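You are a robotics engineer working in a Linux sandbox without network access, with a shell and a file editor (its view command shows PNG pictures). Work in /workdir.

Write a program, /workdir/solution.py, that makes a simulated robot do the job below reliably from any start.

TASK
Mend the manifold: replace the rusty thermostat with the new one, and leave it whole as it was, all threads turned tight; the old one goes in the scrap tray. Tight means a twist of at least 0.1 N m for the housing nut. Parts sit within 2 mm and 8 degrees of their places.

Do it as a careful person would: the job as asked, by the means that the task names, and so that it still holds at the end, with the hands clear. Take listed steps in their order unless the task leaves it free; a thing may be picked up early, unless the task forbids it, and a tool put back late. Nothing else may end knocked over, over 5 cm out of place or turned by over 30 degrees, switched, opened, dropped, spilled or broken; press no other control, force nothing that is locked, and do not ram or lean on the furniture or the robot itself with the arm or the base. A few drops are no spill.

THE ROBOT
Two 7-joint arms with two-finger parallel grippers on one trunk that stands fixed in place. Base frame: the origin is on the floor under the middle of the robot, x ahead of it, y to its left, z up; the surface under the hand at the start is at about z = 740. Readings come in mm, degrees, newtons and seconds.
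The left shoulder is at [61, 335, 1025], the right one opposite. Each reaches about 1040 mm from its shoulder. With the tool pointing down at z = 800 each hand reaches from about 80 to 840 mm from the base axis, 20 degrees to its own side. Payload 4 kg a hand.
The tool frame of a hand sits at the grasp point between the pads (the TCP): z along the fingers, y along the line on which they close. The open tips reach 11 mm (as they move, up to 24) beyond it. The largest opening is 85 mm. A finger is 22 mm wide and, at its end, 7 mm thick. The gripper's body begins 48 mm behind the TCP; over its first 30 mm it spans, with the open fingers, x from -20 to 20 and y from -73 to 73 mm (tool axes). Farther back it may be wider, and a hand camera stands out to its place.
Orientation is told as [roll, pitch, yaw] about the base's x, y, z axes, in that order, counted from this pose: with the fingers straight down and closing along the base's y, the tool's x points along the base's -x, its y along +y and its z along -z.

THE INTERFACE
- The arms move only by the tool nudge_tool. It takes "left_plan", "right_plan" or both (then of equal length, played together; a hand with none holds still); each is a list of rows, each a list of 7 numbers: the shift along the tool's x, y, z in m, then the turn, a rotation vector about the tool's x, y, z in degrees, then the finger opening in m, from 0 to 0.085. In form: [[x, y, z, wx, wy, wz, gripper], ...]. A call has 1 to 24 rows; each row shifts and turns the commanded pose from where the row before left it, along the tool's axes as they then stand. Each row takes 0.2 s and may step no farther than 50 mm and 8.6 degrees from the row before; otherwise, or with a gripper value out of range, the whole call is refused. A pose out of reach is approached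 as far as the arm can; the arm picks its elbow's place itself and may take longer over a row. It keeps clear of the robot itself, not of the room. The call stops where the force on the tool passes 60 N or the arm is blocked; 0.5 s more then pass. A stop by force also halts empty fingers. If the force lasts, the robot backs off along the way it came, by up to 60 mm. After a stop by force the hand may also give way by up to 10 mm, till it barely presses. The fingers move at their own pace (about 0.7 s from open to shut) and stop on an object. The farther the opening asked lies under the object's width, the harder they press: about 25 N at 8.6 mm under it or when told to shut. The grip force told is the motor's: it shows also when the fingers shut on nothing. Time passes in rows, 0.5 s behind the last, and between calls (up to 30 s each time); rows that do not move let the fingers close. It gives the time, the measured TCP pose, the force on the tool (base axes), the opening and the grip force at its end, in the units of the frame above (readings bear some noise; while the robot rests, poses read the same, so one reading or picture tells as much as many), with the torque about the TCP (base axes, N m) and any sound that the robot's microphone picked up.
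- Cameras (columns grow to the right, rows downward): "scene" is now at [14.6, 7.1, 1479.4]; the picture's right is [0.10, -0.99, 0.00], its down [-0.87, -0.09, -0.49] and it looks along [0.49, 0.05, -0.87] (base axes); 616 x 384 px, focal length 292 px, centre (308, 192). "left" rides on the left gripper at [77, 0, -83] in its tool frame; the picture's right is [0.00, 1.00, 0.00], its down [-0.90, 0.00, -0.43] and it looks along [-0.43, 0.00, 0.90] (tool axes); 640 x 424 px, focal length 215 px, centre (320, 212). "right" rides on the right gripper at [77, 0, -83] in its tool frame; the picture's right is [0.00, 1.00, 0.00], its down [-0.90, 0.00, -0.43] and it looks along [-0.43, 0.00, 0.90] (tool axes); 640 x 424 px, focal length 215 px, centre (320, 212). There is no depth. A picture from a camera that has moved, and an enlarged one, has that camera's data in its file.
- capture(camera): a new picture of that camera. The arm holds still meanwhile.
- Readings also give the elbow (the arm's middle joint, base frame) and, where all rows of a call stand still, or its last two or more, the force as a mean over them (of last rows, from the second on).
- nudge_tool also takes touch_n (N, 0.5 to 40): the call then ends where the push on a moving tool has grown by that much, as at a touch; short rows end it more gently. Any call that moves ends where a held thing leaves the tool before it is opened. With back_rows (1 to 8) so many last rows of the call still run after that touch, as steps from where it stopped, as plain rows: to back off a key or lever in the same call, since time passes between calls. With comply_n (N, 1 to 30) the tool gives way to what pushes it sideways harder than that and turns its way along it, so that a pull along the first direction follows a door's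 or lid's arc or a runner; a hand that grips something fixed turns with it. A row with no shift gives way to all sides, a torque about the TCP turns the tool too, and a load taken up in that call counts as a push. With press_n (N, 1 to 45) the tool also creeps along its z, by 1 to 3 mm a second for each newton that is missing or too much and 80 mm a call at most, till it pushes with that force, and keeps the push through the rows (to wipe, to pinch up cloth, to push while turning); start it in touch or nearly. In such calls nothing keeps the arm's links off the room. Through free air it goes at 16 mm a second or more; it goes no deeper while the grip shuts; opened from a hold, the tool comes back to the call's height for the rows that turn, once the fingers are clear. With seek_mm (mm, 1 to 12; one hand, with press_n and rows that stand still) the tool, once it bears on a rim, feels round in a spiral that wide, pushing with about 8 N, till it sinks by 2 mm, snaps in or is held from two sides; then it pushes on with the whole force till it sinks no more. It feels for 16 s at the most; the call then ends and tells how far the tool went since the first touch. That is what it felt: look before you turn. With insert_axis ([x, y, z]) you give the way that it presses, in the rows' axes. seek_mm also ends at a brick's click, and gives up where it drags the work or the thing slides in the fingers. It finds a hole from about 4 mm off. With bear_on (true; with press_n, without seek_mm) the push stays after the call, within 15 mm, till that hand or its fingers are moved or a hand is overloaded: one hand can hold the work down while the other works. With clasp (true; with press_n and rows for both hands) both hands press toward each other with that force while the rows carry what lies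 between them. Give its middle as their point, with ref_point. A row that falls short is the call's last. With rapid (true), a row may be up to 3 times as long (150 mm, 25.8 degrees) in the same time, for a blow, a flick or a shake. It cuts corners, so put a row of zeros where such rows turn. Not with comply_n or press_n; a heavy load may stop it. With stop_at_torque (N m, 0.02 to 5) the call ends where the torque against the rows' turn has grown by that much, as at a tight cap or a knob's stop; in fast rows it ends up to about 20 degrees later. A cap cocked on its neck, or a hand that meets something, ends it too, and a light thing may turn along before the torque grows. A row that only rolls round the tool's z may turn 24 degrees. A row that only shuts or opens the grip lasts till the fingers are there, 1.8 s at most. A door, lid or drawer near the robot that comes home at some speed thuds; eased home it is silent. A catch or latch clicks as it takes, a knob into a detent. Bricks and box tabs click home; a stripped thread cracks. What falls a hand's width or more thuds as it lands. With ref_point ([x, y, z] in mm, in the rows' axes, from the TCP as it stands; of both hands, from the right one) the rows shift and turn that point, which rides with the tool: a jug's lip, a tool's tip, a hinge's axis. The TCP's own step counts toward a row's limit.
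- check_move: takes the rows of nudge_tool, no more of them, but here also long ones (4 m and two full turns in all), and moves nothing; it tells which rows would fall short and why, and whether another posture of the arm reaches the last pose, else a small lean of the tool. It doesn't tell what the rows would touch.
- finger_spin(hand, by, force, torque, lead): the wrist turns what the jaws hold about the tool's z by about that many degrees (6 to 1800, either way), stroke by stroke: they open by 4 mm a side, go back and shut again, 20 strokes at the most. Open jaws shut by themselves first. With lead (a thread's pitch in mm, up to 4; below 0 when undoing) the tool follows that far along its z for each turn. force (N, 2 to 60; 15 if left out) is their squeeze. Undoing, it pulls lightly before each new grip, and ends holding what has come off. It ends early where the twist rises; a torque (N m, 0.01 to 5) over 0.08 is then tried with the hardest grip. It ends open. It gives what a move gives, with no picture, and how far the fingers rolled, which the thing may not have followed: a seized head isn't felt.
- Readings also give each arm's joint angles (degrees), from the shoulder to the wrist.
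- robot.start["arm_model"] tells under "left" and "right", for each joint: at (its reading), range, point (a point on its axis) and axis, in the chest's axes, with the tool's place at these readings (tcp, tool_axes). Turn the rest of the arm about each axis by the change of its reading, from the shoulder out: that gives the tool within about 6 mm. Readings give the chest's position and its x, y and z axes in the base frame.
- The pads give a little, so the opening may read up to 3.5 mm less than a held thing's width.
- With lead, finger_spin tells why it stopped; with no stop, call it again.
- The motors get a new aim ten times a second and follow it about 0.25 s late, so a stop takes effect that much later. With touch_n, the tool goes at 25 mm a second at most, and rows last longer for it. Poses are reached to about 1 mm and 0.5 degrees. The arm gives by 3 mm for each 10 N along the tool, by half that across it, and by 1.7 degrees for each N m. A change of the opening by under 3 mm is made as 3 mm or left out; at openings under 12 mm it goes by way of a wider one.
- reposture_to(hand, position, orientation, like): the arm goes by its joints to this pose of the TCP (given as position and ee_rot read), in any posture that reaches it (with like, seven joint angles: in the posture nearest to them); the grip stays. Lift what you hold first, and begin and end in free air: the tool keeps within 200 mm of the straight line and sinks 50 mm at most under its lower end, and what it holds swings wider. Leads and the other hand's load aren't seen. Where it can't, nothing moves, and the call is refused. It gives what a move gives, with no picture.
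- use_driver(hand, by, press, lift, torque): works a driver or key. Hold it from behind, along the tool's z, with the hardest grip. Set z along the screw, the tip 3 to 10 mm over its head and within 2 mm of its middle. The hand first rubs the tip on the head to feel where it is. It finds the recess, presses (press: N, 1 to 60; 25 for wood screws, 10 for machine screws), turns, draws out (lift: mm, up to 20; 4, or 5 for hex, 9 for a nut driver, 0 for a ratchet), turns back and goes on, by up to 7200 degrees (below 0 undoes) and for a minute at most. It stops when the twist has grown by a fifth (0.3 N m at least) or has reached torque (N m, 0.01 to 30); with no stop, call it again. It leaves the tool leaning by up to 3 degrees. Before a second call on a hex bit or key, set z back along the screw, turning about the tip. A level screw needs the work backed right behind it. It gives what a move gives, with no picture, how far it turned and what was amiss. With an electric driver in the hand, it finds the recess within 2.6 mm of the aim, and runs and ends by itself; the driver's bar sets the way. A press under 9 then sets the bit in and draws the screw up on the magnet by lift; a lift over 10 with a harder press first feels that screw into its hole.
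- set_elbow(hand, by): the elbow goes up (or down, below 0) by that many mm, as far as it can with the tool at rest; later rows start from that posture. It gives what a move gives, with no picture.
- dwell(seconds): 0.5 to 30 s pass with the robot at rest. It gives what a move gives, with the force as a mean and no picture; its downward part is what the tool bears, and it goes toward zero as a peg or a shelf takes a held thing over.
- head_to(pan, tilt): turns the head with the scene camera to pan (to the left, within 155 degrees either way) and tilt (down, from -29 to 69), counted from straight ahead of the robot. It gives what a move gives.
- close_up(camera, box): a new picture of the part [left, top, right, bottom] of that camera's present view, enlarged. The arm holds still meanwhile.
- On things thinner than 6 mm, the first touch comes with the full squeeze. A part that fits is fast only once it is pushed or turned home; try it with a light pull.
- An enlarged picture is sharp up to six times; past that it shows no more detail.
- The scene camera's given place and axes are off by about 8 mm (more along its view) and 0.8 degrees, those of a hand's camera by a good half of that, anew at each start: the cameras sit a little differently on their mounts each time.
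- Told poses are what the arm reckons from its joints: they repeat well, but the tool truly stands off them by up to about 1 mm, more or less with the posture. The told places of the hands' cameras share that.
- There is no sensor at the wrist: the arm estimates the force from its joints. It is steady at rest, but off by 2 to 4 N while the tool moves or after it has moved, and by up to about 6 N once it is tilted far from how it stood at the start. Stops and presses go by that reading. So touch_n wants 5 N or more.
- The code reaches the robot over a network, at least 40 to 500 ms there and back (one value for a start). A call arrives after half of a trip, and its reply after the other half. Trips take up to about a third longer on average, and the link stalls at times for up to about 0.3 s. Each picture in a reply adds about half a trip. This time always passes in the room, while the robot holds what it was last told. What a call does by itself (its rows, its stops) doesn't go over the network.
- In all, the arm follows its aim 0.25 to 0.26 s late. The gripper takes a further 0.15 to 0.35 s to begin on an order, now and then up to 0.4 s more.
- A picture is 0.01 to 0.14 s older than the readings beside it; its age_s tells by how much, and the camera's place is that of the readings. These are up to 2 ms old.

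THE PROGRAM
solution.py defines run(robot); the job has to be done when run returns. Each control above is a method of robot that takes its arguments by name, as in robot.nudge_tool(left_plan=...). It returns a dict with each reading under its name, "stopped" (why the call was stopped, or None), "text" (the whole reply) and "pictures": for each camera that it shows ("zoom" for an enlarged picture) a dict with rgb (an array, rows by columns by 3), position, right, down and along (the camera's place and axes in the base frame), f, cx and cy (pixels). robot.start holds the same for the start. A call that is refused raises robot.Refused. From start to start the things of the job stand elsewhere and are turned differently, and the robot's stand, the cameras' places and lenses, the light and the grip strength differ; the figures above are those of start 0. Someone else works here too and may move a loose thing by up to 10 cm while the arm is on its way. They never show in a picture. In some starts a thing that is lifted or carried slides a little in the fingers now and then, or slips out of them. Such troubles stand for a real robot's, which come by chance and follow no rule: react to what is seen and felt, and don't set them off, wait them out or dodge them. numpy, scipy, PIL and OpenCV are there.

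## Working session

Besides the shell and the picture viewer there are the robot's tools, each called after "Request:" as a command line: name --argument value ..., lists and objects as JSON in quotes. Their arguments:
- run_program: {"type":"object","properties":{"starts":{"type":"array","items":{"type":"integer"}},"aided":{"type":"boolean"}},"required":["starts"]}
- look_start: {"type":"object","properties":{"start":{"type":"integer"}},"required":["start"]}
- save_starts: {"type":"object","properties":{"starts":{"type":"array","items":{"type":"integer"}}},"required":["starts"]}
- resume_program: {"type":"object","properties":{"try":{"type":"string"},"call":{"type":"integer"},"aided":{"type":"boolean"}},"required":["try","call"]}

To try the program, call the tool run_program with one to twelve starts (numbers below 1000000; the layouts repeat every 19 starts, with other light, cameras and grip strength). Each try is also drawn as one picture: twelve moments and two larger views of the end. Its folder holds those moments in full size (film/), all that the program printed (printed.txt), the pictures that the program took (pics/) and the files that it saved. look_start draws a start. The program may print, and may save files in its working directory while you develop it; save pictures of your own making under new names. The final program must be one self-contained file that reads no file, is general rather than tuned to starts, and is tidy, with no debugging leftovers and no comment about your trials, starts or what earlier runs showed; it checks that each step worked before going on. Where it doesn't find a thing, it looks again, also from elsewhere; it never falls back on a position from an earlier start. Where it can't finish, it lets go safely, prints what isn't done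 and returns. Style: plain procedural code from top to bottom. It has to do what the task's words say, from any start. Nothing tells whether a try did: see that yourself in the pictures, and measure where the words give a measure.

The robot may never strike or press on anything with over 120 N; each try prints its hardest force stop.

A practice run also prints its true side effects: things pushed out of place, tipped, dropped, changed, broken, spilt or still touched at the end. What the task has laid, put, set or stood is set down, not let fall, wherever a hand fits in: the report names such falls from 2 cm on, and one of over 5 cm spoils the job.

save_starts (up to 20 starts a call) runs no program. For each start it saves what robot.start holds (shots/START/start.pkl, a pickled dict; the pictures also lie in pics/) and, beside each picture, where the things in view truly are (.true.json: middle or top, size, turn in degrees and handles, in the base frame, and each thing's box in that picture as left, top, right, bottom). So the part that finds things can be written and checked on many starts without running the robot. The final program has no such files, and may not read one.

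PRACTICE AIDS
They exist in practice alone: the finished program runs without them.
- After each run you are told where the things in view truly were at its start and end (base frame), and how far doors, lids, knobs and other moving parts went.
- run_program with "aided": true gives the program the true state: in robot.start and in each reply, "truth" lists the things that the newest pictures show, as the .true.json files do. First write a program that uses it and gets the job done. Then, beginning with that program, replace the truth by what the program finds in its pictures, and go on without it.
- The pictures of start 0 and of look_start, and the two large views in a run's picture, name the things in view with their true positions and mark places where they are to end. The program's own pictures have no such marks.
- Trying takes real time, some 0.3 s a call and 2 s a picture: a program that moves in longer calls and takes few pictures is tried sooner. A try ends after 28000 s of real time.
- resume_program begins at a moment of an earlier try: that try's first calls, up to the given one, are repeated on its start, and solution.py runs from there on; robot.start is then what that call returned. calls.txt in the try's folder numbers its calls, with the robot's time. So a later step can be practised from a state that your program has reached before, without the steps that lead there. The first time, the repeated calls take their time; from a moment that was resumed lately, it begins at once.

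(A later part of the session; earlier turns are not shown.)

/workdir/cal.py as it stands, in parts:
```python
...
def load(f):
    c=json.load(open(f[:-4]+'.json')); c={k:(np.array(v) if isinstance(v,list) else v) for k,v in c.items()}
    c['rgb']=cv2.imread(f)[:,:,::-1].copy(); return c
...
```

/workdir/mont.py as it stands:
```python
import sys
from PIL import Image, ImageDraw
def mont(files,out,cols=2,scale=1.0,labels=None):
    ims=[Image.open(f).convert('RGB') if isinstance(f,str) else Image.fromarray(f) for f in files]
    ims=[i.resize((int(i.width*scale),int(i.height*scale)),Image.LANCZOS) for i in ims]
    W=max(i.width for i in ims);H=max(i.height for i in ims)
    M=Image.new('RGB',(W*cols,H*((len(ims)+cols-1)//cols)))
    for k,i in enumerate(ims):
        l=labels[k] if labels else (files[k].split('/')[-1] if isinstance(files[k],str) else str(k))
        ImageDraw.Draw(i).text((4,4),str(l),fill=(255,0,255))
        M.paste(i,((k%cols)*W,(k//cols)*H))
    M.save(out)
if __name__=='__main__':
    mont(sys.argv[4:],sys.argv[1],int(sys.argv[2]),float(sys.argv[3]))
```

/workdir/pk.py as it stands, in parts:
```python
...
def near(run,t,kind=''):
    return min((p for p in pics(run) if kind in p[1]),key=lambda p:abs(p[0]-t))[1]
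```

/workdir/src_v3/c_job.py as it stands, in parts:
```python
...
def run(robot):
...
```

```bash
cd /workdir && grep -n "" runs/023_start3/log.txt | sed -n '/STEP put the rusty/,$p' | cut -c1-230 | head -60
```

```text
73: 459.8 r STEP put the rusty thermostat in the scrap tray  | w 55.7 g 0.0 J [35, 30, -38, 97, 20, 60, 21]
74: 464.2 r seat score 0.77 at [373.42 -95.92 812.  ] tilt 0.0 yaw 87.9 | w 55.7 g 0.1 J [11, 15, -27, 116, 8, 51, 13]
75: 467.0 r tray [ 408.3  -347.09  750.  ]  | w 55.7 g 0.1 J [-13, 1, -7, 113, 0, 66, 12]
76: 470.6 r recognise 1 rusty thermostat 0.66 score 0.65 at [372.83 -95.63 808.44] tilt 0.0 yaw 87.5 | off [-1.17  0.37 -0.56] tilt 0 dyaw -1 | w 55.7 g 0.0 J [18, 21, -24, 107, 10, 54, -11]
77: 474.0 r recognise 1 rusty thermostat 0.72 score 0.69 at [373.19 -95.79 808.33] tilt 0.0 yaw 87.6 | off [-0.81  0.21 -0.67] tilt 0 dyaw -0 | w 55.7 g 0.1 J [-10, 44, -79, 106, 46, 71, 22]
78: 474.0 r recognise 2 rusty thermostat 0.66 score 0.65 at [373.04 -95.48 809.15] tilt 0.0 yaw 87.3 | off [-0.96  0.52  0.15] tilt 0 dyaw -1 | w 55.7 g 0.1 J [-10, 44, -79, 106, 46, 71, 22]
79: 478.5 r last look 1 score 0.78 at [372.96 -95.91 808.47] tilt 0.0 yaw 88.3 | off [-1.04  0.09 -0.53] tilt 0 dyaw 0 | w 28.4 g 0.1 J [-7, 43, -70, 109, 46, 63, 5]
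80: 482.9 r grasp False [0.34 0.11 0.13]  | w 11.9 g 28.2 J [-4, 47, -66, 112, 53, 58, 1]
81: 486.4 r NOTE None stopped in row 6 (right hand): the held thing left the tool; the commanded pose is now the measured one []  | w 0.0 g 22.1 J [-30, 40, -81, 112, 43, 67, 21]
82: 486.4 r TROUBLE the rusty thermostat slipped out of the fingers  | w 0.0 g 22.1 J [-30, 40, -81, 112, 43, 67, 21]
83: 490.8 r drift [-0.7  -0.89  0.5 ] [ 0.21 -0.22 -0.13]  | w 8.1 g 0.1 J [-77, 29, -94, 110, 30, 74, 18]
84: 490.8 r tray [ 407.41 -355.17  750.  ]  | w 8.1 g 0.1 J [-77, 29, -94, 110, 30, 74, 18]
85: 493.9 r recognise 1 rusty thermostat 0.27 score 0.44 at [ 386.55 -195.89  740.92] tilt 76.3 yaw 175.1 | off [-73.31  72.99 -21.03] tilt 59 dyaw 22 | w 8.1 g 0.1 J [-28, 33, -73, 113, 36, 62, -3]
86: 499.2 r recognise 1 rusty thermostat 0.15 score 0.41 at [ 390.53 -194.41  747.33] tilt 77.0 yaw 80.0 | off [-69.32  74.48 -14.57] tilt 59 dyaw -73 | w 8.1 g 0.0 J [-30, 51, -92, 112, 52, 78, 49]
87: 505.6 r recognise 1 rusty thermostat 0.22 score 0.75 at [ 462.02 -262.89  762.23] tilt 58.7 yaw 153.3 | off [-1.23  1.05 -0.85] tilt 59 dyaw 0 | w 8.1 g 0.0 J [-37, 32, -92, 96, 32, 86, 21]
88: 509.3 r recognise 1 rusty thermostat 0.22 score 0.32 at [ 403.79 -240.15  859.01] tilt 112.4 yaw 172.0 | off [-56.8   21.2   99.54] tilt 59 dyaw 19 | w 8.1 g 0.2 J [-37, 32, -92, 96, 32, 86, 21]
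89: 513.0 r recognise 1 rusty thermostat 0.14 score 0.33 at [355.51 -66.35 853.82] tilt 101.1 yaw -56.3 | off [-104.28  202.57   93.59] tilt 59 dyaw -29 | w 8.1 g 0.0 J [-37, 32, -92, 96, 32, 86, 21]
90: 516.8 r recognise 1 rusty thermostat 0.2 score 0.75 at [ 461.85 -262.68  762.82] tilt 58.8 yaw 153.1 | off [-1.4   1.26 -0.26] tilt 59 dyaw 0 | w 8.1 g 0.0 J [-37, 32, -92, 96, 32, 86, 21]
91: 516.8 r lookout [ 386.83 -199.04  762.  ] 0 [array([ 461.85, -262.68,  762.82]), array([ 462.02, -262.89,  762.23])]  | w 8.1 g 0.0 J [-37, 32, -92, 96, 32, 86, 21]
92: 522.8 r recognise 1 rusty thermostat 0.26 score 0.76 at [ 462.52 -262.88  763.09] tilt 58.6 yaw 152.8 | off [-0.73  1.07  0.01] tilt 59 dyaw -0 | w 8.1 g 0.1 J [-34, 40, -70, 103, 41, 68, -3]
93: 528.5 r recognise 1 rusty thermostat 0.25 score 0.76 at [ 462.39 -263.36  762.93] tilt 58.8 yaw 153.1 | off [-0.87  0.59 -0.14] tilt 59 dyaw 0 | w 8.1 g 0.1 J [-37, 57, -92, 103, 57, 84, 51]
94: 528.5 r recognise 2 rusty thermostat 0.2 score 0.66 at [ 462.4  -263.17  762.89] tilt 58.7 yaw 152.7 | off [-0.84  0.76 -0.19] tilt 59 dyaw -0 | w 8.1 g 0.1 J [-37, 57, -92, 103, 57, 84, 51]
95: 528.5 r spot [ 513. -447.] 38.93 55 63.18  | w 8.1 g 0.1 J [-37, 57, -92, 103, 57, 84, 51]
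96: 538.9 r last look 1 score 0.76 at [ 462.04 -263.17  762.77] tilt 58.5 yaw 153.3 | off [-1.2   0.76 -0.32] tilt 59 dyaw 0 | w 68.4 g 0.0 J [1, 33, -11, 112, 10, 36, -1]
97: 541.6 r grasp True [-0.01 -1.25 13.71]  | w 68.7 g 0.3 J [2, 37, -10, 113, 12, 31, -2]
98: 543.2 r TROUBLE the jaws missed the rusty thermostat  | w 68.4 g 0.0 J [1, 32, -12, 111, 10, 38, 0]
99: 547.3 r tray [ 407.21 -351.34  750.  ]  | w 68.4 g 0.0 J [-13, 1, -7, 114, 0, 65, 9]
100: 549.4 r drift [-0.1   0.77 -1.4 ] [-0.21  0.07  0.06]  | w 68.4 g 0.1 J [0, 22, -12, 104, 6, 55, -7]
101: 550.5 r recognise 1 rusty thermostat 0.28 score 0.75 at [ 459.78 -257.38  763.37] tilt 57.8 yaw 145.4 | off [-1.21  0.03  0.24] tilt 58 dyaw -1 | w 68.4 g 0.1 J [0, 22, -12, 104, 6, 54, -7]
102: 557.4 r recognise 1 rusty thermostat 0.21 score 0.76 at [ 459.32 -257.28  763.06] tilt 58.1 yaw 145.4 | off [-1.7   0.16 -0.06] tilt 58 dyaw -1 | w 68.4 g 0.0 J [-11, 24, -29, 104, 14, 56, 55]
103: 557.4 r recognise 2 rusty thermostat 0.22 score 0.72 at [ 459.4  -257.39  762.66] tilt 57.9 yaw 145.5 | off [-1.6   0.04 -0.46] tilt 58 dyaw -0 | w 68.4 g 0.0 J [-11, 24, -29, 104, 14, 56, 55]
104: 557.4 r spot [ 513. -447.] 38.93 55 63.18  | w 68.4 g 0.0 J [-11, 24, -29, 104, 14, 56, 55]
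105: 567.3 r drift [ 0.3  -0.68 -1.06] [-0.09 -0.05 -0.06]  | w 68.4 g 0.1 J [57, 62, 84, 114, -66, 74, -100]
106: 568.3 r last look 1 score 0.77 at [ 459.46 -257.74  763.23] tilt 57.7 yaw 145.8 | off [-1.53 -0.3   0.09] tilt 58 dyaw -0 | w 68.4 g 0.1 J [57, 62, 84, 114, -66, 74, -100]
107: 571.3 r grasp True [ 0.94 -0.53 12.47]  | w 69.3 g 0.1 J [56, 65, 80, 116, -70, 71, -98]
108: 572.9 r TROUBLE the jaws missed the rusty thermostat  | w 68.4 g 0.0 J [57, 60, 84, 114, -64, 74, -101]
109: 578.1 r drift [ 0.35  0.24 -1.2 ] [-0.1   0.17 -0.02]  | w 68.4 g 0.1 J [78, 19, 93, 112, -20, 70, -36]
110: 578.1 r tray [ 405.04 -346.37  750.  ]  | w 68.4 g 0.1 J [78, 19, 93, 112, -20, 70, -36]
111: 581.2 r recognise 1 rusty thermostat 0.27 score 0.73 at [ 459.88 -257.44  763.49] tilt 58.0 yaw 145.3 | off [-1.12 -0.02  0.37] tilt 58 dyaw -1 | w 68.4 g 0.1 J [51, 30, 60, 106, -30, 62, 3]
112: 586.9 r recognise 1 rusty thermostat 0.24 score 0.77 at [ 459.6  -257.3   763.14] tilt 58.0 yaw 145.3 | off [-1.41  0.13  0.02] tilt 58 dyaw -1 | w 68.4 g 0.0 J [13, 21, 3, 105, -1, 54, 44]
113: 586.9 r recognise 2 rusty thermostat 0.23 score 0.73 at [ 459.71 -257.35  763.1 ] tilt 57.9 yaw 145.4 | off [-1.29  0.07 -0.03] tilt 58 dyaw -1 | w 68.4 g 0.0 J [13, 21, 3, 105, -1, 54, 44]
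114: 586.9 r spot [ 513. -447.] 38.93 55 63.18  | w 68.4 g 0.0 J [13, 21, 3, 105, -1, 54, 44]
115: 594.8 r last look 1 score 0.78 at [ 459.46 -257.39  763.07] tilt 58.2 yaw 145.5 | off [-1.55  0.04 -0.03] tilt 58 dyaw -1 | w 68.4 g 0.1 J [15, 32, 6, 112, -6, 36, 24]
116: 597.6 r grasp True [ 0.44 -0.19 13.83]  | w 68.7 g 0.4 J [14, 36, 6, 114, -6, 30, 24]
117: 599.2 r TROUBLE the jaws missed the rusty thermostat  | w 68.4 g 0.0 J [15, 31, 6, 112, -5, 38, 23]
118: 603.4 r drift [-0.89 -0.23 -1.3 ] [ 0.01  0.1  -0.27]  | w 68.4 g 0.0 J [13, 0, 15, 115, 0, 65, -4]
119: 603.4 r tray [ 403.8  -347.39  750.  ]  | w 68.4 g 0.0 J [13, 0, 15, 115, 0, 65, -4]
120: 605.5 r drift [-0.01  0.15 -1.2 ] [ 0.2   0.03 -0.17]  | w 68.4 g 0.0 J [16, 21, 9, 105, -4, 54, 4]
121: 606.5 r recognise 1 rusty thermostat 0.26 score 0.73 at [ 459.7  -256.98  763.59] tilt 57.9 yaw 145.5 | off [-1.31  0.44  0.46] tilt 58 dyaw 1 | w 68.4 g 0.1 J [16, 21, 9, 105, -4, 54, 4]
122: 612.5 r recognise 1 rusty thermostat 0.23 score 0.75 at [ 459.48 -257.21  762.69] tilt 58.1 yaw 145.1 | off [-1.54  0.23 -0.42] tilt 58 dyaw 0 | w 68.4 g 0.2 J [-22, 28, -47, 104, 24, 58, 46]
123: 612.5 r recognise 2 rusty thermostat 0.22 score 0.73 at [ 459.55 -256.98  763.27] tilt 58.1 yaw 145.2 | off [-1.47  0.45  0.15] tilt 58 dyaw 0 | w 68.4 g 0.2 J [-22, 28, -47, 104, 24, 58, 46]
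124: 612.5 r spot [ 513. -447.] 38.93 55 63.18  | w 68.4 g 0.2 J [-22, 28, -47, 104, 24, 58, 46]
125: 620.7 r drift [-0.95  0.61 -1.31] [0.   0.   0.13]  | w 68.4 g 0.0 J [-33, 66, -82, 111, 70, 75, 134]
126: 621.8 r last look 1 score 0.72 at [ 459.99 -257.37  762.99] tilt 58.0 yaw 144.5 | off [-1.03  0.07 -0.12] tilt 58 dyaw -0 | w 68.4 g 0.1 J [-33, 66, -82, 111, 70, 75, 134]
127: 624.5 r grasp True [ 0.21  0.1  14.06]  | w 68.7 g 0.6 J [-32, 69, -78, 112, 74, 72, 132]
128: 626.0 r TROUBLE the jaws missed the rusty thermostat  | w 68.4 g 0.1 J [-34, 64, -83, 110, 68, 75, 135]
129: 633.0 r tray [ 404.14 -346.57  750.  ]  | w 68.4 g 0.2 J [-76, 17, -78, 109, 18, 68, 44]
130: 635.0 r drift [-0.25  0.08 -1.3 ] [ 0.03  0.14 -0.13]  | w 68.4 g 0.1 J [-26, 31, -54, 103, 29, 60, -7]
131: 636.1 r recognise 1 rusty thermostat 0.26 score 0.74 at [ 459.5  -256.29  762.76] tilt 58.2 yaw 144.2 | off [-0.49  1.09 -0.35] tilt 58 dyaw 0 | w 68.4 g 0.0 J [-26, 31, -54, 104, 29, 60, -7]
132: 640.6 r drift [ 0.3   0.09 -1.3 ] [ 0.02 -0.1  -0.13]  | w 68.4 g 0.2 J [-36, 53, -87, 103, 54, 80, 38]
```

View /workdir/runs/023_start3/film.png

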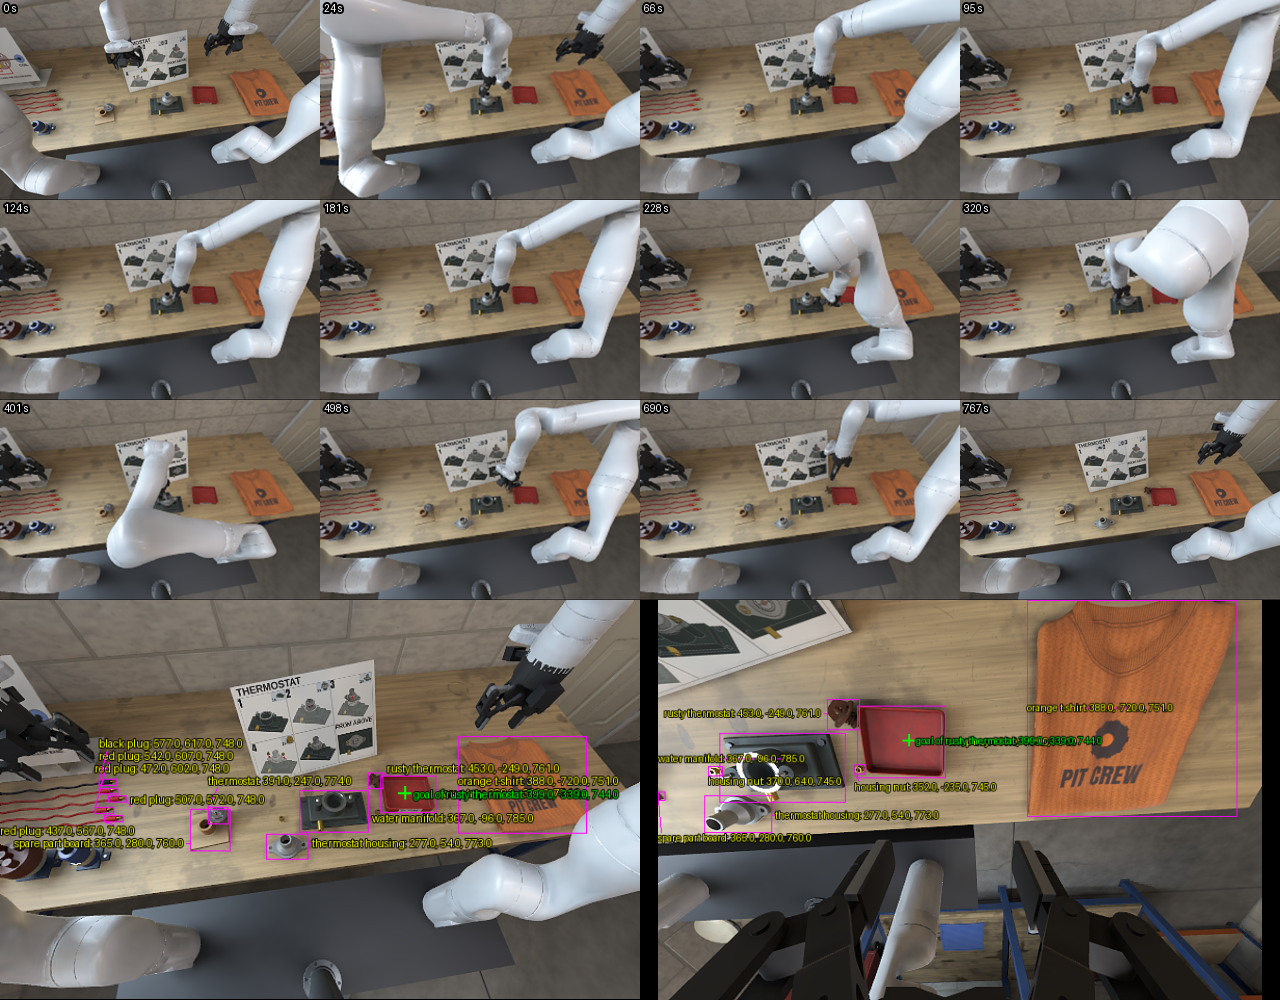

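```bash
cd /workdir && cat pk.py dv.py | head -60 && python3 - <<'E'
from pk import near
import subprocess
fs=[near('runs/023_start3',t,'zoom') for t in (522.8,528.5,538.9,568.3)]
print(fs)
subprocess.run(['python3','mont.py','tmp/a.png','2','1']+fs)
E
python3 - <<'E'
import json,glob
d=json.load(open(glob.glob('/workdir/shots/3/pics/*scene*.true.json')[0]))
for t in d if isinstance(d,list) else d.get('things',d): print(t)
E
```

```text
import glob
def pics(run):
    """(time, file) of every picture taken by a close_up or capture call."""
    calls=[l.split() for l in open(f'runs/{run}/calls.txt')]
    times=[(float(c[1]),c[3]) for c in calls if c[3] in('close_up','capture')]
    files=[f for f in sorted(glob.glob(f'runs/{run}/pics/*.png'),key=lambda f:int(f.split('/')[-1].split('_')[0])) if not f.split('/')[-1].startswith('000_')]
    return [(t,f) for (t,k),f in zip(times,files)]
def near(run,t,kind=''):
    return min((p for p in pics(run) if kind in p[1]),key=lambda p:abs(p[0]-t))[1]
import sys,glob,json,time
sys.path.insert(0,'/workdir')
exec(open('/workdir/src/a_vision.py').read())
from cal import load
from tr import truth,start
from mont import mont
np.set_printoptions(precision=2,suppress=True,linewidth=200)
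def draw(view,model,p,R,edges=False):
    im=view['rgb'].copy()
    if edges: im[edge_distances(view).min(0)==0]=(0,255,255)
    for u,v in project(view,seen_edges(model,(view['at']-p)@R)[:,:3]@R.T+p):
        cv2.circle(im,(int(round(u*8)),int(round(v*8))),10,(255,0,255),-1,cv2.LINE_AA,3)
    return im
def frame(a,yaw=0):
    a=unit(a); ax=np.cross(UP,a); ang=np.degrees(np.arctan2(np.linalg.norm(ax),a[2]))
    return turn(unit(ax+[1e-9,0,0])*ang)@turn([0,0,yaw])
def zooms(s,h,ks,run='011'):
    fs=sorted(glob.glob(f'runs/{run}_start{s}/pics/*_zoom.png')); m=np.load(f'tmp/m_{s}_{h}.npy')
    return [view_of(load(fs[k]),m) for k in ks]
import re
def entries(run):
    """(label, hand, view, pose estimate) for every logged fit of a run, paired with the last zoom picture before it."""
    calls=[l.split() for l in open(f'runs/{run}/calls.txt')]
    times=[float(c[1]) for c in calls if c[3]=='close_up']
    files=sorted(glob.glob(f'runs/{run}/pics/*_zoom.png'),key=lambda f:int(f.split('/')[-1].split('_')[0]))
    err={'l':np.zeros(6),'r':np.zeros(6)}; out=[]
    for l in open(f'runs/{run}/printed.txt'):
        m=re.match(r'\s*([\d.]+) ([lr]) (.*?)score ([\d.]+) at \[(.*?)\] tilt ([\d.]+) yaw ([-\d.]+)',l)
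        if not m: continue
        t,h,label=float(m[1]),m[2],m[3]
        if label.startswith('calibrated'): err[h]=np.array(re.search(r'\[(.*?)\]',label)[1].split(),float)
        k=int(np.argmin([abs(x-t-0.4) for x in times]))
        out.append(dict(t=t,label=label.split('[')[0].strip(),hand=h,file=files[k],prev=files[k-1],err=err[h].copy(),score=float(m[4]),p=np.array(m[5].split(),float),tilt=float(m[6]),yaw=float(m[7]),line=l.strip()))
    return out
{'name': 'water manifold', 'centre': [368.0, -96.0, 785.0], 'size': [200.0, 125.0, 91.0], 'yaw': -92.0, 'tilt': 0, 'foot_top_z': [740.0, 831.0], 'box': [288, 185, 354, 223]}
{'name': 'thermostat', 'centre': [391.0, 247.0, 774.0], 'size': [54.0, 54.0, 48.0], 'yaw': -122.0, 'tilt': 9, 'foot_top_z': [744.0, 803.0], 'box': [200, 199, 219, 215]}
{'name': 'thermostat housing', 'centre': [375.0, -96.0, 845.0], 'size': [119.0, 70.0, 66.0], 'yaw': -92.0, 'tilt': 0, 'foot_top_z': [812.0, 878.0], 'box': [302, 176, 341, 203]}
{'name': 'housing nut', 'centre': [377.0, -49.0, 827.0], 'size': [17.0, 17.0, 11.0], 'yaw': -92.0, 'tilt': 0, 'foot_top_z': [822.0, 833.0]}
{'name': 'housing nut', 'centre': [374.0, -143.0, 827.0], 'size': [17.0, 17.0, 11.0], 'yaw': -92.0, 'tilt': 0, 'foot_top_z': [822.0, 833.0]}
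{'name': 'scrap tray', 'top': [410.0, -349.0, 744.0], 'size': [144.0, 114.0], 'yaw': -99.0}
{'name': 'thermostat leaflet', 'centre': [631.0, -64.0, 873.0], 'size': [420.0, 193.0, 265.0], 'yaw': -80.0, 'tilt': 0, 'foot_top_z': [740.0, 1005.0], 'box': [235, 57, 363, 178]}
{'name': 'scrap tray', 'centre': [410.0, -349.0, 754.0], 'size': [150.0, 120.0, 28.0], 'yaw': -99.0, 'tilt': 0, 'foot_top_z': [740.0, 768.0], 'box': [369, 166, 420, 201]}
{'name': 'spare part board', 'centre': [365.0, 280.0, 760.0], 'size': [110.0, 110.0, 41.0], 'yaw': -84.0, 'tilt': 0, 'foot_top_z': [740.0, 781.0], 'box': [183, 201, 221, 241]}Traceback (most recent call last):
  File "<stdin>", line 3, in <module>
  File "/workdir/pk.py", line 9, in near
    return min((p for p in pics(run) if kind in p[1]),key=lambda p:abs(p[0]-t))[1]
                           ~~~~^^^^^
  File "/workdir/pk.py", line 4, in pics
    calls=[l.split() for l in open(f'runs/{run}/calls.txt')]
                              ~~~~^^^^^^^^^^^^^^^^^^^^^^^^^
FileNotFoundError: [Errno 2] No such file or directory: 'runs/runs/023_start3/calls.txt'
```

View /workdir/tmp/a.png

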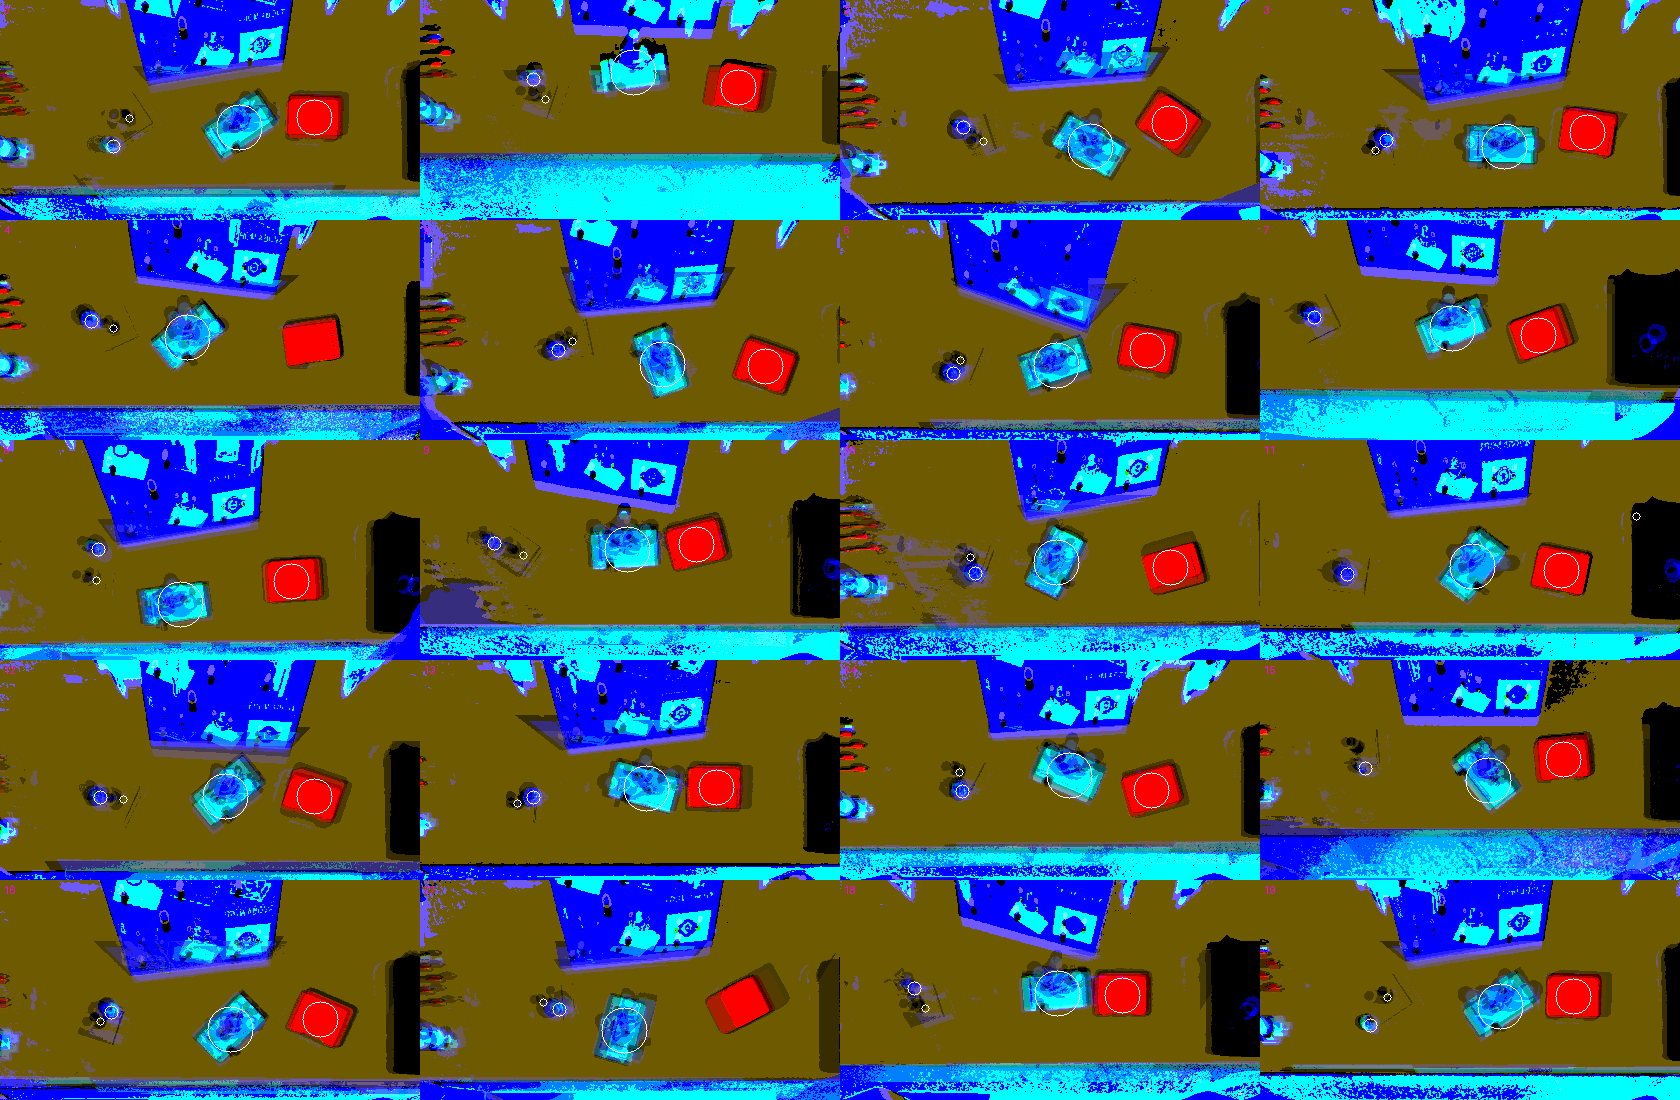

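```bash
cd /workdir && python3 - <<'E'
from pk import near
import subprocess
fs=[near('023_start3',t,'zoom') for t in (522.8,528.5,538.9,568.3)]+[near('023_start9',t,'zoom') for t in (0,)]
print(fs)
subprocess.run(['python3','mont.py','tmp/b.png','2','1']+fs[:4])
E
```

```text
['runs/023_start3/pics/286_zoom.png', 'runs/023_start3/pics/290_zoom.png', 'runs/023_start3/pics/293_zoom.png', 'runs/023_start3/pics/309_zoom.png', 'runs/023_start9/pics/010_zoom.png']
```

View /workdir/tmp/b.png

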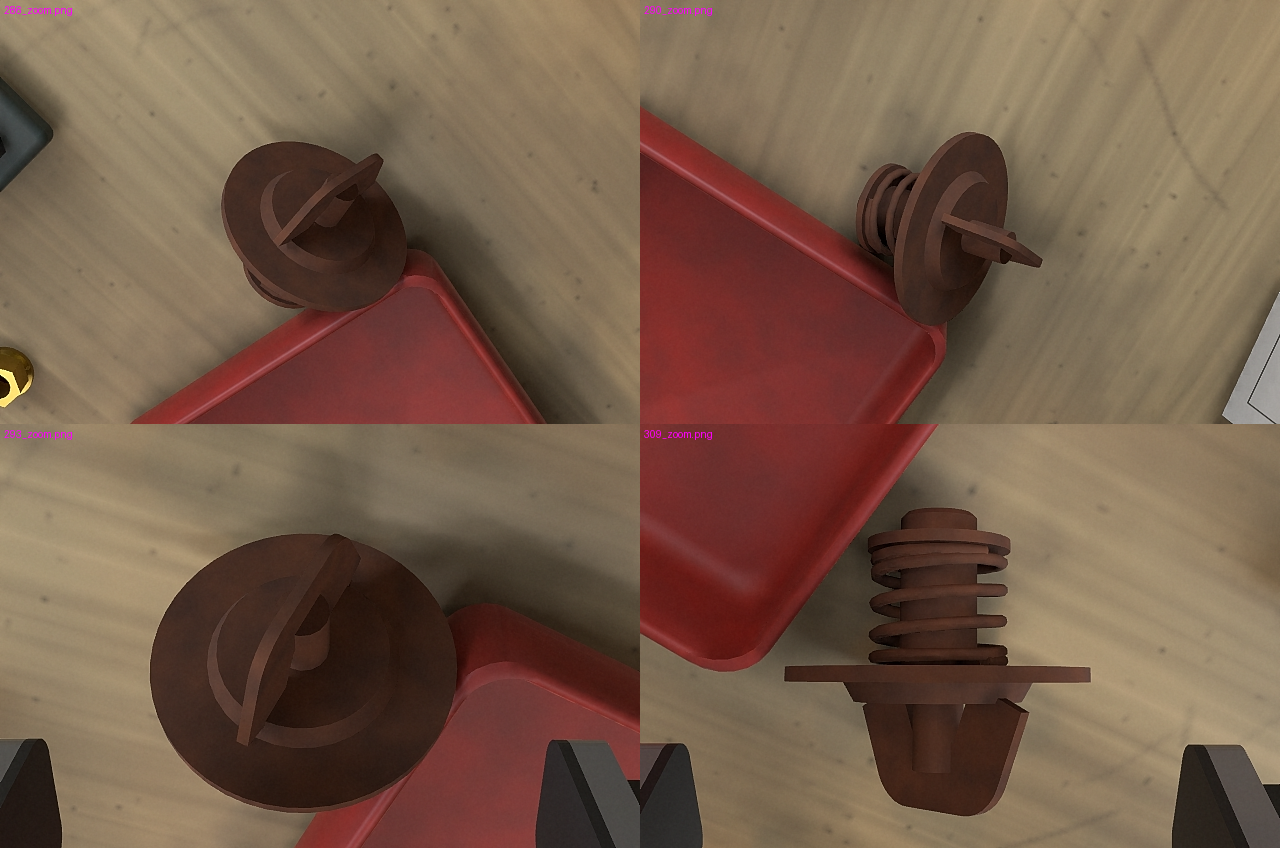

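```bash
cd /workdir && for s in 0 9; do echo == $s; sed -n '/STEP fit the new/,/STEP put the housing back/p' runs/023_start$s/log.txt | grep -v "drift\|recognise 1" | cut -c1-190; done; echo; grep -h "regrip\|pull\|tug" runs/023_start1/log.txt | cut -c1-60 | head -30; grep -B3 -A3 TROUBLE runs/023_start1/log.txt | cut -c1-200
```

```text
== 0
 539.8 l STEP fit the new thermostat  | w 85.0 g 0.0 J [0, 4, 21, 98, -2, 78, 0]
 550.6 r repostured [ 379.5 -439.6 1070.1] None  | w 28.0 g 0.1 J [-22, 4, -3, 98, 0, 78, 1]
 561.3 l recognise 2 new thermostat 0.2 score 0.78 at [382.34 296.44 758.91] tilt 140.2 yaw 20.1 | off [-0.35  0.25 -0.02] tilt 140 dyaw -11 | w 85.0 g 0.1 J [21, 11, 18, 119, -5, 50, -65]
 561.3 l sits [-59.38 386.23 -50.09] 76.39  | w 85.0 g 0.1 J [21, 11, 18, 119, -5, 50, -65]
 561.3 l spot [570. 405.] 68.12 55 170.0  | w 85.0 g 0.1 J [21, 11, 18, 119, -5, 50, -65]
 571.0 l resync [ 1.35 -1.5  -0.21] [ 0.05 -0.09  0.43]  | w 68.2 g 0.1 J [-29, 36, -49, 126, 46, 38, 6]
 572.2 l last look 1 score 0.88 at [381.9  297.65 758.33] tilt 140.3 yaw -160.3 | off [-0.77  1.47 -0.59] tilt 140 dyaw -11 | w 68.2 g 0.0 J [-29, 36, -49, 126, 46, 38, 6]
 577.4 l grasp False [-0.21  0.39  0.27]  | w 53.5 g 24.4 J [-23, 40, -40, 129, 56, 30, -1]
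 587.7 l load [ 0.34  1.02 -0.38] -1.2 [-0.3  -0.3   1.35] score 0.69 at [571.01 405.36 781.8 ] tilt 140.0 yaw -4.6 | off [-0.29 -0.09 -1.14] tilt 140 dyaw -13 | w 53.5 g 25.2 J [-17, 46, -1
 593.5 l lowered [-0.42 -0.11 -1.  ]  | w 53.5 g 24.6 J [-16, 48, -13, 90, 14, 45, -102]
 606.6 l recognise 2 new thermostat 0.23 score 0.71 at [569.19 405.22 759.64] tilt 140.0 yaw 6.8 | off [-0.24 -0.24  0.7 ] tilt 140 dyaw -2 | w 68.2 g 0.0 J [-17, 35, -14, 83, 8, 64, -67]
 606.6 l spot [570. 405.] 68.12 55 170.0  | w 68.2 g 0.0 J [-17, 35, -14, 83, 8, 64, -67]
 619.1 l last look 1 score 0.70 at [568.57 405.12 759.19] tilt 139.9 yaw -170.5 | off [-0.86 -0.33  0.25] tilt 140 dyaw 0 | w 68.2 g 0.1 J [-7, 54, -32, 83, 54, 73, 36]
 624.9 l grasp False [-0.18 -0.37  0.14]  | w 53.9 g 24.7 J [-9, 58, -30, 84, 56, 70, 33]
 631.9 l load [-2.29 -0.12 -0.1 ] -6.1 [2.17 0.35 1.43] score 0.75 at [570.37 406.26 783.61] tilt 59.5 yaw -169.6 | off [-0.04  0.69 -1.42] tilt 60 dyaw 1 | w 53.9 g 24.6 J [-64, 81, -65, 79
 637.6 l lowered [ 0.01  0.28 -0.88]  | w 53.9 g 25.0 J [-62, 82, -64, 76, 17, 63, 97]
 651.6 l recognise 2 new thermostat 0.2 score 0.64 at [574.15 405.43 763.58] tilt 58.6 yaw 7.8 | off [ 0.34 -0.25  0.5 ] tilt 59 dyaw -0 | w 68.2 g 0.0 J [10, 36, 32, 83, -21, 67, -58]
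 651.6 l spot [573. 405.] 69.0 55 170.0  | w 68.2 g 0.0 J [10, 36, 32, 83, -21, 67, -58]
 664.2 l last look 1 score 0.91 at [573.61 406.03 762.41] tilt 58.6 yaw -172.2 | off [-0.21  0.35 -0.67] tilt 59 dyaw -0 | w 68.2 g 0.0 J [7, 48, 3, 83, 20, 57, 60]
 669.7 l grasp False [0.37 0.27 0.06]  | w 53.5 g 24.7 J [6, 51, 4, 86, 21, 51, 59]
 675.2 l load [-1.22 -1.13 -0.66] 6.56 [ 0.45 -0.03 -0.62] score 0.81 at [574.57 406.5  789.35] tilt 0.0 yaw 177.2 | off [0.57 0.5  0.35] tilt 0 dyaw 0 | w 53.5 g 24.8 J [-47, 60, -35, 82, -
 680.8 l lowered [-0.63  0.29  0.45]  | w 53.5 g 24.4 J [-47, 62, -34, 82, -8, 54, 114]
 692.8 l recognise 2 new thermostat 0.74 score 0.72 at [572.72 404.69 768.81] tilt 0.0 yaw 176.9 | off [ 0.72 -0.31  0.81] tilt 0 dyaw 1 | w 68.2 g 0.0 J [25, 46, 64, 84, -42, 76, -56]
 699.4 l last look 1 score 0.84 at [571.71 405.08 767.48] tilt 0.0 yaw 176.4 | off [-0.29  0.08 -0.52] tilt 0 dyaw 0 | w 28.3 g 0.2 J [-19, 41, -17, 87, 14, 54, 1]
 704.6 l grasp False [ 0.69 -0.28 -0.08]  | w 11.9 g 24.5 J [-18, 45, -16, 90, 15, 47, 0]
 711.8 l seat score 0.73 at [442.05 -88.87 812.  ] tilt 0.0 yaw 123.7 | w 11.9 g 24.8 J [26, 37, -34, 84, 22, 66, -6]
 715.5 l load [-0.55 -0.39 -0.81] 1.76 [-0.2  -0.3   0.09] score 0.60 at [441.02 -87.88 835.98] tilt 0.0 yaw 123.2 | off [ 0.02  1.12 -0.02] tilt 0 dyaw 0 | w 11.9 g 25.0 J [32, 48, -31, 75,
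 721.7 l lowered [ 0.26 -0.01  0.38]  | w 11.9 g 24.6 J [32, 50, -30, 76, 25, 61, -9]
 724.8 l resync [-1.94  0.93  0.5 ] [-0.22  0.   -0.5 ]  | w 28.0 g 0.1 J [31, 44, -33, 70, 24, 72, 1]
 730.5 l recognise 2 new thermostat 0.68 score 0.68 at [442.23 -89.11 808.95] tilt 0.0 yaw 123.3 | off [ 0.23  0.89 -0.05] tilt 0 dyaw 0 | w 28.0 g 0.1 J [49, 40, 4, 70, -3, 70, -52]
 730.5 l sits [ 0.18 -0.24 -0.05] 0.43  | w 28.0 g 0.1 J [49, 40, 4, 70, -3, 70, -52]
 730.5 r STEP put the housing back  | w 28.0 g 0.0 J [-22, 4, -3, 98, 0, 78, 1]
== 9
 599.4 l STEP fit the new thermostat  | w 85.1 g 0.0 J [-4, 4, 16, 98, -1, 78, 0]
 611.0 r repostured [ 380.  -439.7 1070.5] None  | w 27.9 g 0.2 J [-23, 4, -4, 98, 0, 78, 1]
 623.0 l recognise 2 new thermostat 0.21 score 0.52 at [491.17 394.44 765.33] tilt 78.0 yaw 152.2 | off [-1.12 -0.26 -0.5 ] tilt 78 dyaw 0 | w 85.1 g 0.1 J [11, 26, 28, 100, -14, 58, -60]
 623.0 l sits [  9.5  381.36 -43.67] 58.69  | w 85.1 g 0.1 J [11, 26, 28, 100, -14, 58, -60]
 623.0 l spot [594. 435.] 48.0 55 140.0  | w 85.1 g 0.1 J [11, 26, 28, 100, -14, 58, -60]
 633.2 l last look 1 score 0.69 at [491.13 394.56 766.06] tilt 78.4 yaw 152.1 | off [-1.18 -0.13  0.25] tilt 78 dyaw 0 | w 68.4 g 0.1 J [6, 36, 21, 107, -19, 40, -45]
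 639.5 l grasp False [-0.22 -0.27  0.05]  | w 53.2 g 44.4 J [4, 41, 18, 109, -21, 34, -42]
 650.4 l load [ 0.4   0.6  -1.26] 0.13 [-0.49 -0.5  -0.02] score 0.76 at [593.98 433.91 786.62] tilt 59.4 yaw -10.1 | off [-0.65  0.29  0.58] tilt 59 dyaw -0 | w 53.2 g 44.7 J [-34, 52, -21,
 657.5 l lowered [0.11 0.39 0.09]  | w 53.2 g 45.0 J [-34, 55, -21, 83, -4, 48, 103]
 673.0 l recognise 2 new thermostat 0.19 score 0.68 at [591.13 434.61 763.99] tilt 58.7 yaw 171.4 | off [-1.23  0.01  0.92] tilt 59 dyaw 0 | w 68.0 g 0.0 J [22, 50, 68, 78, -46, 81, -47]
 673.0 l spot [594. 435.] 48.0 55 140.0  | w 68.0 g 0.0 J [22, 50, 68, 78, -46, 81, -47]
 688.1 l last look 1 score 0.88 at [591.14 434.55 763.33] tilt 58.8 yaw 170.6 | off [-1.19 -0.05  0.26] tilt 59 dyaw -0 | w 68.0 g 0.0 J [22, 51, 35, 85, -8, 51, 91]
 694.8 l grasp False [-0.19 -0.54  0.24]  | w 53.6 g 44.7 J [20, 55, 33, 87, -8, 46, 92]
 700.9 l load [-0.9   0.48 -0.84] 5.88 [-0.23 -0.02  0.38] score 0.82 at [593.11 435.28 789.79] tilt 0.0 yaw 163.4 | off [-0.89  0.28  0.79] tilt 1 dyaw 0 | w 53.6 g 44.6 J [-30, 56, 1, 78, 
 707.7 l lowered [-0.09  0.68  1.09]  | w 53.6 g 44.8 J [-30, 58, 1, 78, -40, 65, 134]
 722.0 l recognise 2 new thermostat 0.76 score 0.75 at [593.39 435.12 768.55] tilt 0.0 yaw 164.1 | off [-0.61  0.12  0.55] tilt 0 dyaw 0 | w 68.0 g 0.0 J [24, 57, 80, 78, -55, 88, -72]
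 729.6 l last look 1 score 0.80 at [593.15 435.38 768.3 ] tilt 0.0 yaw 163.9 | off [-0.85  0.38  0.3 ] tilt 0 dyaw -0 | w 27.9 g 0.1 J [-26, 46, -27, 81, 23, 58, 10]
 735.7 l grasp False [-0.25 -0.08  0.  ]  | w 12.0 g 45.0 J [-25, 50, -25, 83, 24, 53, 9]
 743.6 l seat score 0.71 at [481.04  13.28 812.  ] tilt 0.0 yaw 93.5 | w 12.0 g 45.2 J [10, 34, -40, 92, 24, 63, -2]
 748.7 l load [-0.    0.44  0.07] -0.02 [ 0.   -0.1  -0.07] score 0.55 at [479.12  12.41 833.63] tilt 0.0 yaw 93.3 | off [-0.88  0.41  0.63] tilt 1 dyaw 0 | w 12.0 g 44.9 J [13, 47, -44, 84,
 756.1 l lowered [ 0.39 -0.17  0.43]  | w 12.0 g 44.4 J [13, 49, -44, 85, 37, 61, 22]
 766.6 l recognise 2 new thermostat 0.73 score 0.74 at [481.04  13.38 809.58] tilt 0.0 yaw 92.8 | off [0.04 0.38 0.58] tilt 0 dyaw -0 | w 27.9 g 0.1 J [47, 36, 17, 81, -11, 66, -35]
 766.6 l sits [0.   0.1  0.58] 0.73  | w 27.9 g 0.1 J [47, 36, 17, 81, -11, 66, -35]
 766.6 r STEP put the housing back  | w 27.9 g 0.0 J [-23, 4, -4, 98, 0, 78, 1]

 191.7 r pull 0.1  | w 12.9 g 27.1 J [15, 57, -33, 58, 29, 7
 196.1 r regrip -0.55  | w 12.9 g 26.8 J [20, 54, -20, 59, 1
 198.3 r pull 0.3  | w 12.9 g 27.1 J [15, 56, -32, 58, 28, 7
 202.4 r regrip -2.46  | w 12.9 g 26.4 J [33, 52, 10, 60, -8
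 204.6 r pull 0.3  | w 12.9 g 26.8 J [26, 53, -5, 59, 4, 68,
 208.8 r regrip -2.47  | w 12.9 g 27.0 J [44, 56, 38, 60, -3
 210.9 r pull 0.3  | w 12.9 g 26.6 J [39, 53, 24, 60, -20, 7
 215.3 r regrip -2.48  | w 12.9 g 26.7 J [52, 64, 64, 61, -5
 217.6 r pull 0.2  | w 12.9 g 26.5 J [50, 60, 54, 61, -46, 7
 222.0 r regrip -2.48  | w 12.9 g 26.7 J [52, 64, 66, 61, -5
 224.2 r pull 0.3  | w 12.9 g 27.3 J [50, 61, 57, 61, -48, 7
 228.6 r regrip -2.49  | w 12.9 g 26.4 J [53, 65, 68, 61, -5
 230.9 r pull 0.3  | w 12.9 g 26.5 J [51, 62, 59, 61, -50, 8
 234.9 r regrip -2.3  | w 12.9 g 26.9 J [53, 65, 68, 60, -58
 237.1 r pull 3.6  | w 12.9 g 26.2 J [51, 62, 61, 60, -51, 8
 387.3 r pull 0.1  | w 12.9 g 26.4 J [42, 59, 20, 46, -17, 7
 392.1 r regrip -1.15  | w 12.9 g 26.6 J [46, 60, 30, 47, -2
 394.3 r pull 0.2  | w 12.9 g 26.8 J [42, 59, 19, 46, -17, 7
 398.2 r regrip -0.96  | w 12.9 g 26.9 J [54, 66, 59, 48, -5
 400.4 r pull 0.1  | w 12.9 g 27.1 J [52, 64, 51, 48, -44, 8
 404.8 r regrip -2.27  | w 12.9 g 26.4 J [54, 66, 60, 47, -5
 407.0 r pull 0.3  | w 12.9 g 26.6 J [52, 64, 52, 47, -46, 8
 411.1 r regrip -0.78  | w 12.9 g 26.8 J [54, 66, 61, 47, -5
 413.3 r pull 0.3  | w 12.9 g 26.4 J [52, 64, 53, 47, -46, 8
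 417.5 r regrip -1.48  | w 12.9 g 27.1 J [54, 67, 62, 47, -5
 419.7 r pull 0.3  | w 12.9 g 26.6 J [53, 65, 55, 47, -48, 8
 424.2 r regrip -2.09  | w 12.9 g 26.6 J [55, 67, 64, 47, -5
 426.5 r pull 0.2  | w 12.9 g 26.7 J [53, 65, 57, 48, -49, 8
 430.6 r regrip -1.1  | w 12.9 g 27.0 J [55, 68, 66, 47, -57
 432.8 r pull 3.5  | w 12.9 g 26.6 J [54, 65, 58, 47, -51, 8
 432.8 r pull 3.5  | w 12.9 g 26.6 J [54, 65, 58, 47, -51, 86, 113]
 434.2 r spot [468.  90.] 61.23 35.0 125.0  | w 12.9 g 26.1 J [53, 64, 58, 46, -50, 88, 112]
 436.8 r NOTE thud stopped in row 9 (right hand): the held thing left the tool; the commanded pose is now the measured one []  | w 0.0 g 20.1 J [73, 60, 60, 74, -51, 74, 115]
 436.8 r TROUBLE the second nut slipped out of the fingers  | w 0.0 g 20.1 J [73, 60, 60, 74, -51, 74, 115]
 443.7 r recognise 1 second nut 0.76 score 0.75 at [477.61  76.23 739.17] tilt 0.0 yaw 128.3 | off [-0.39  0.23 -0.33] tilt 0 dyaw 0 | w 7.9 g 0.0 J [76, 62, 82, 67, -62, 94, 7]
 448.6 r recognise 1 second nut 0.82 score 0.81 at [478.22  75.95 739.35] tilt 0.0 yaw 7.2 | off [ 0.22 -0.05 -0.15] tilt 0 dyaw -1 | w 7.9 g 0.2 J [74, 57, 72, 68, -53, 88, 76]
 448.6 r recognise 2 second nut 0.76 score 0.74 at [478.21  76.62 741.89] tilt 0.0 yaw 128.2 | off [0.21 0.62 2.39] tilt 0 dyaw 0 | w 7.9 g 0.2 J [74, 57, 72, 68, -53, 88, 76]
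--
 653.1 r last look 1 score 0.94 at [ 605.94 -140.01  740.49] tilt 0.0 yaw 127.7 | off [-0.06  0.99  0.99] tilt 0 dyaw -0 | w 24.4 g 0.1 J [-1, 56, -41, 74, 38, 64, 23]
 657.8 r grasp False [ 0.06 -0.19 -0.69]  | w 13.2 g 26.3 J [0, 60, -39, 75, 40, 58, 22]
 661.7 r NOTE thud stopped in row 8 (right hand): the held thing left the tool; the commanded pose is now the measured one []  | w 0.0 g 19.0 J [4, 53, -50, 60, 38, 81, 49]
 661.7 r TROUBLE the first nut slipped out of the fingers  | w 0.0 g 19.0 J [4, 53, -50, 60, 38, 81, 49]
 666.9 r seat score 0.68 at [603.87  12.55 812.  ] tilt 0.0 yaw 97.9 | w 7.9 g 0.1 J [12, 49, -40, 64, 30, 77, 6]
 673.9 r nut on stud score 0.28 at [613.57 -34.56 818.1 ] tilt 0.0 yaw 39.8 | off [ 5.57 78.44 78.6 ] tilt 0 dyaw 16 | w 7.9 g 0.0 J [20, 51, -21, 52, 16, 79, -74]
 678.8 r recognise 1 first nut 0.84 score 0.82 at [ 607.41 -112.46  740.61] tilt 0.0 yaw 84.4 | off [-0.59  0.54  1.11] tilt 0 dyaw 0 | w 7.9 g 0.1 J [8, 50, -36, 61, 28, 78, -8]
```

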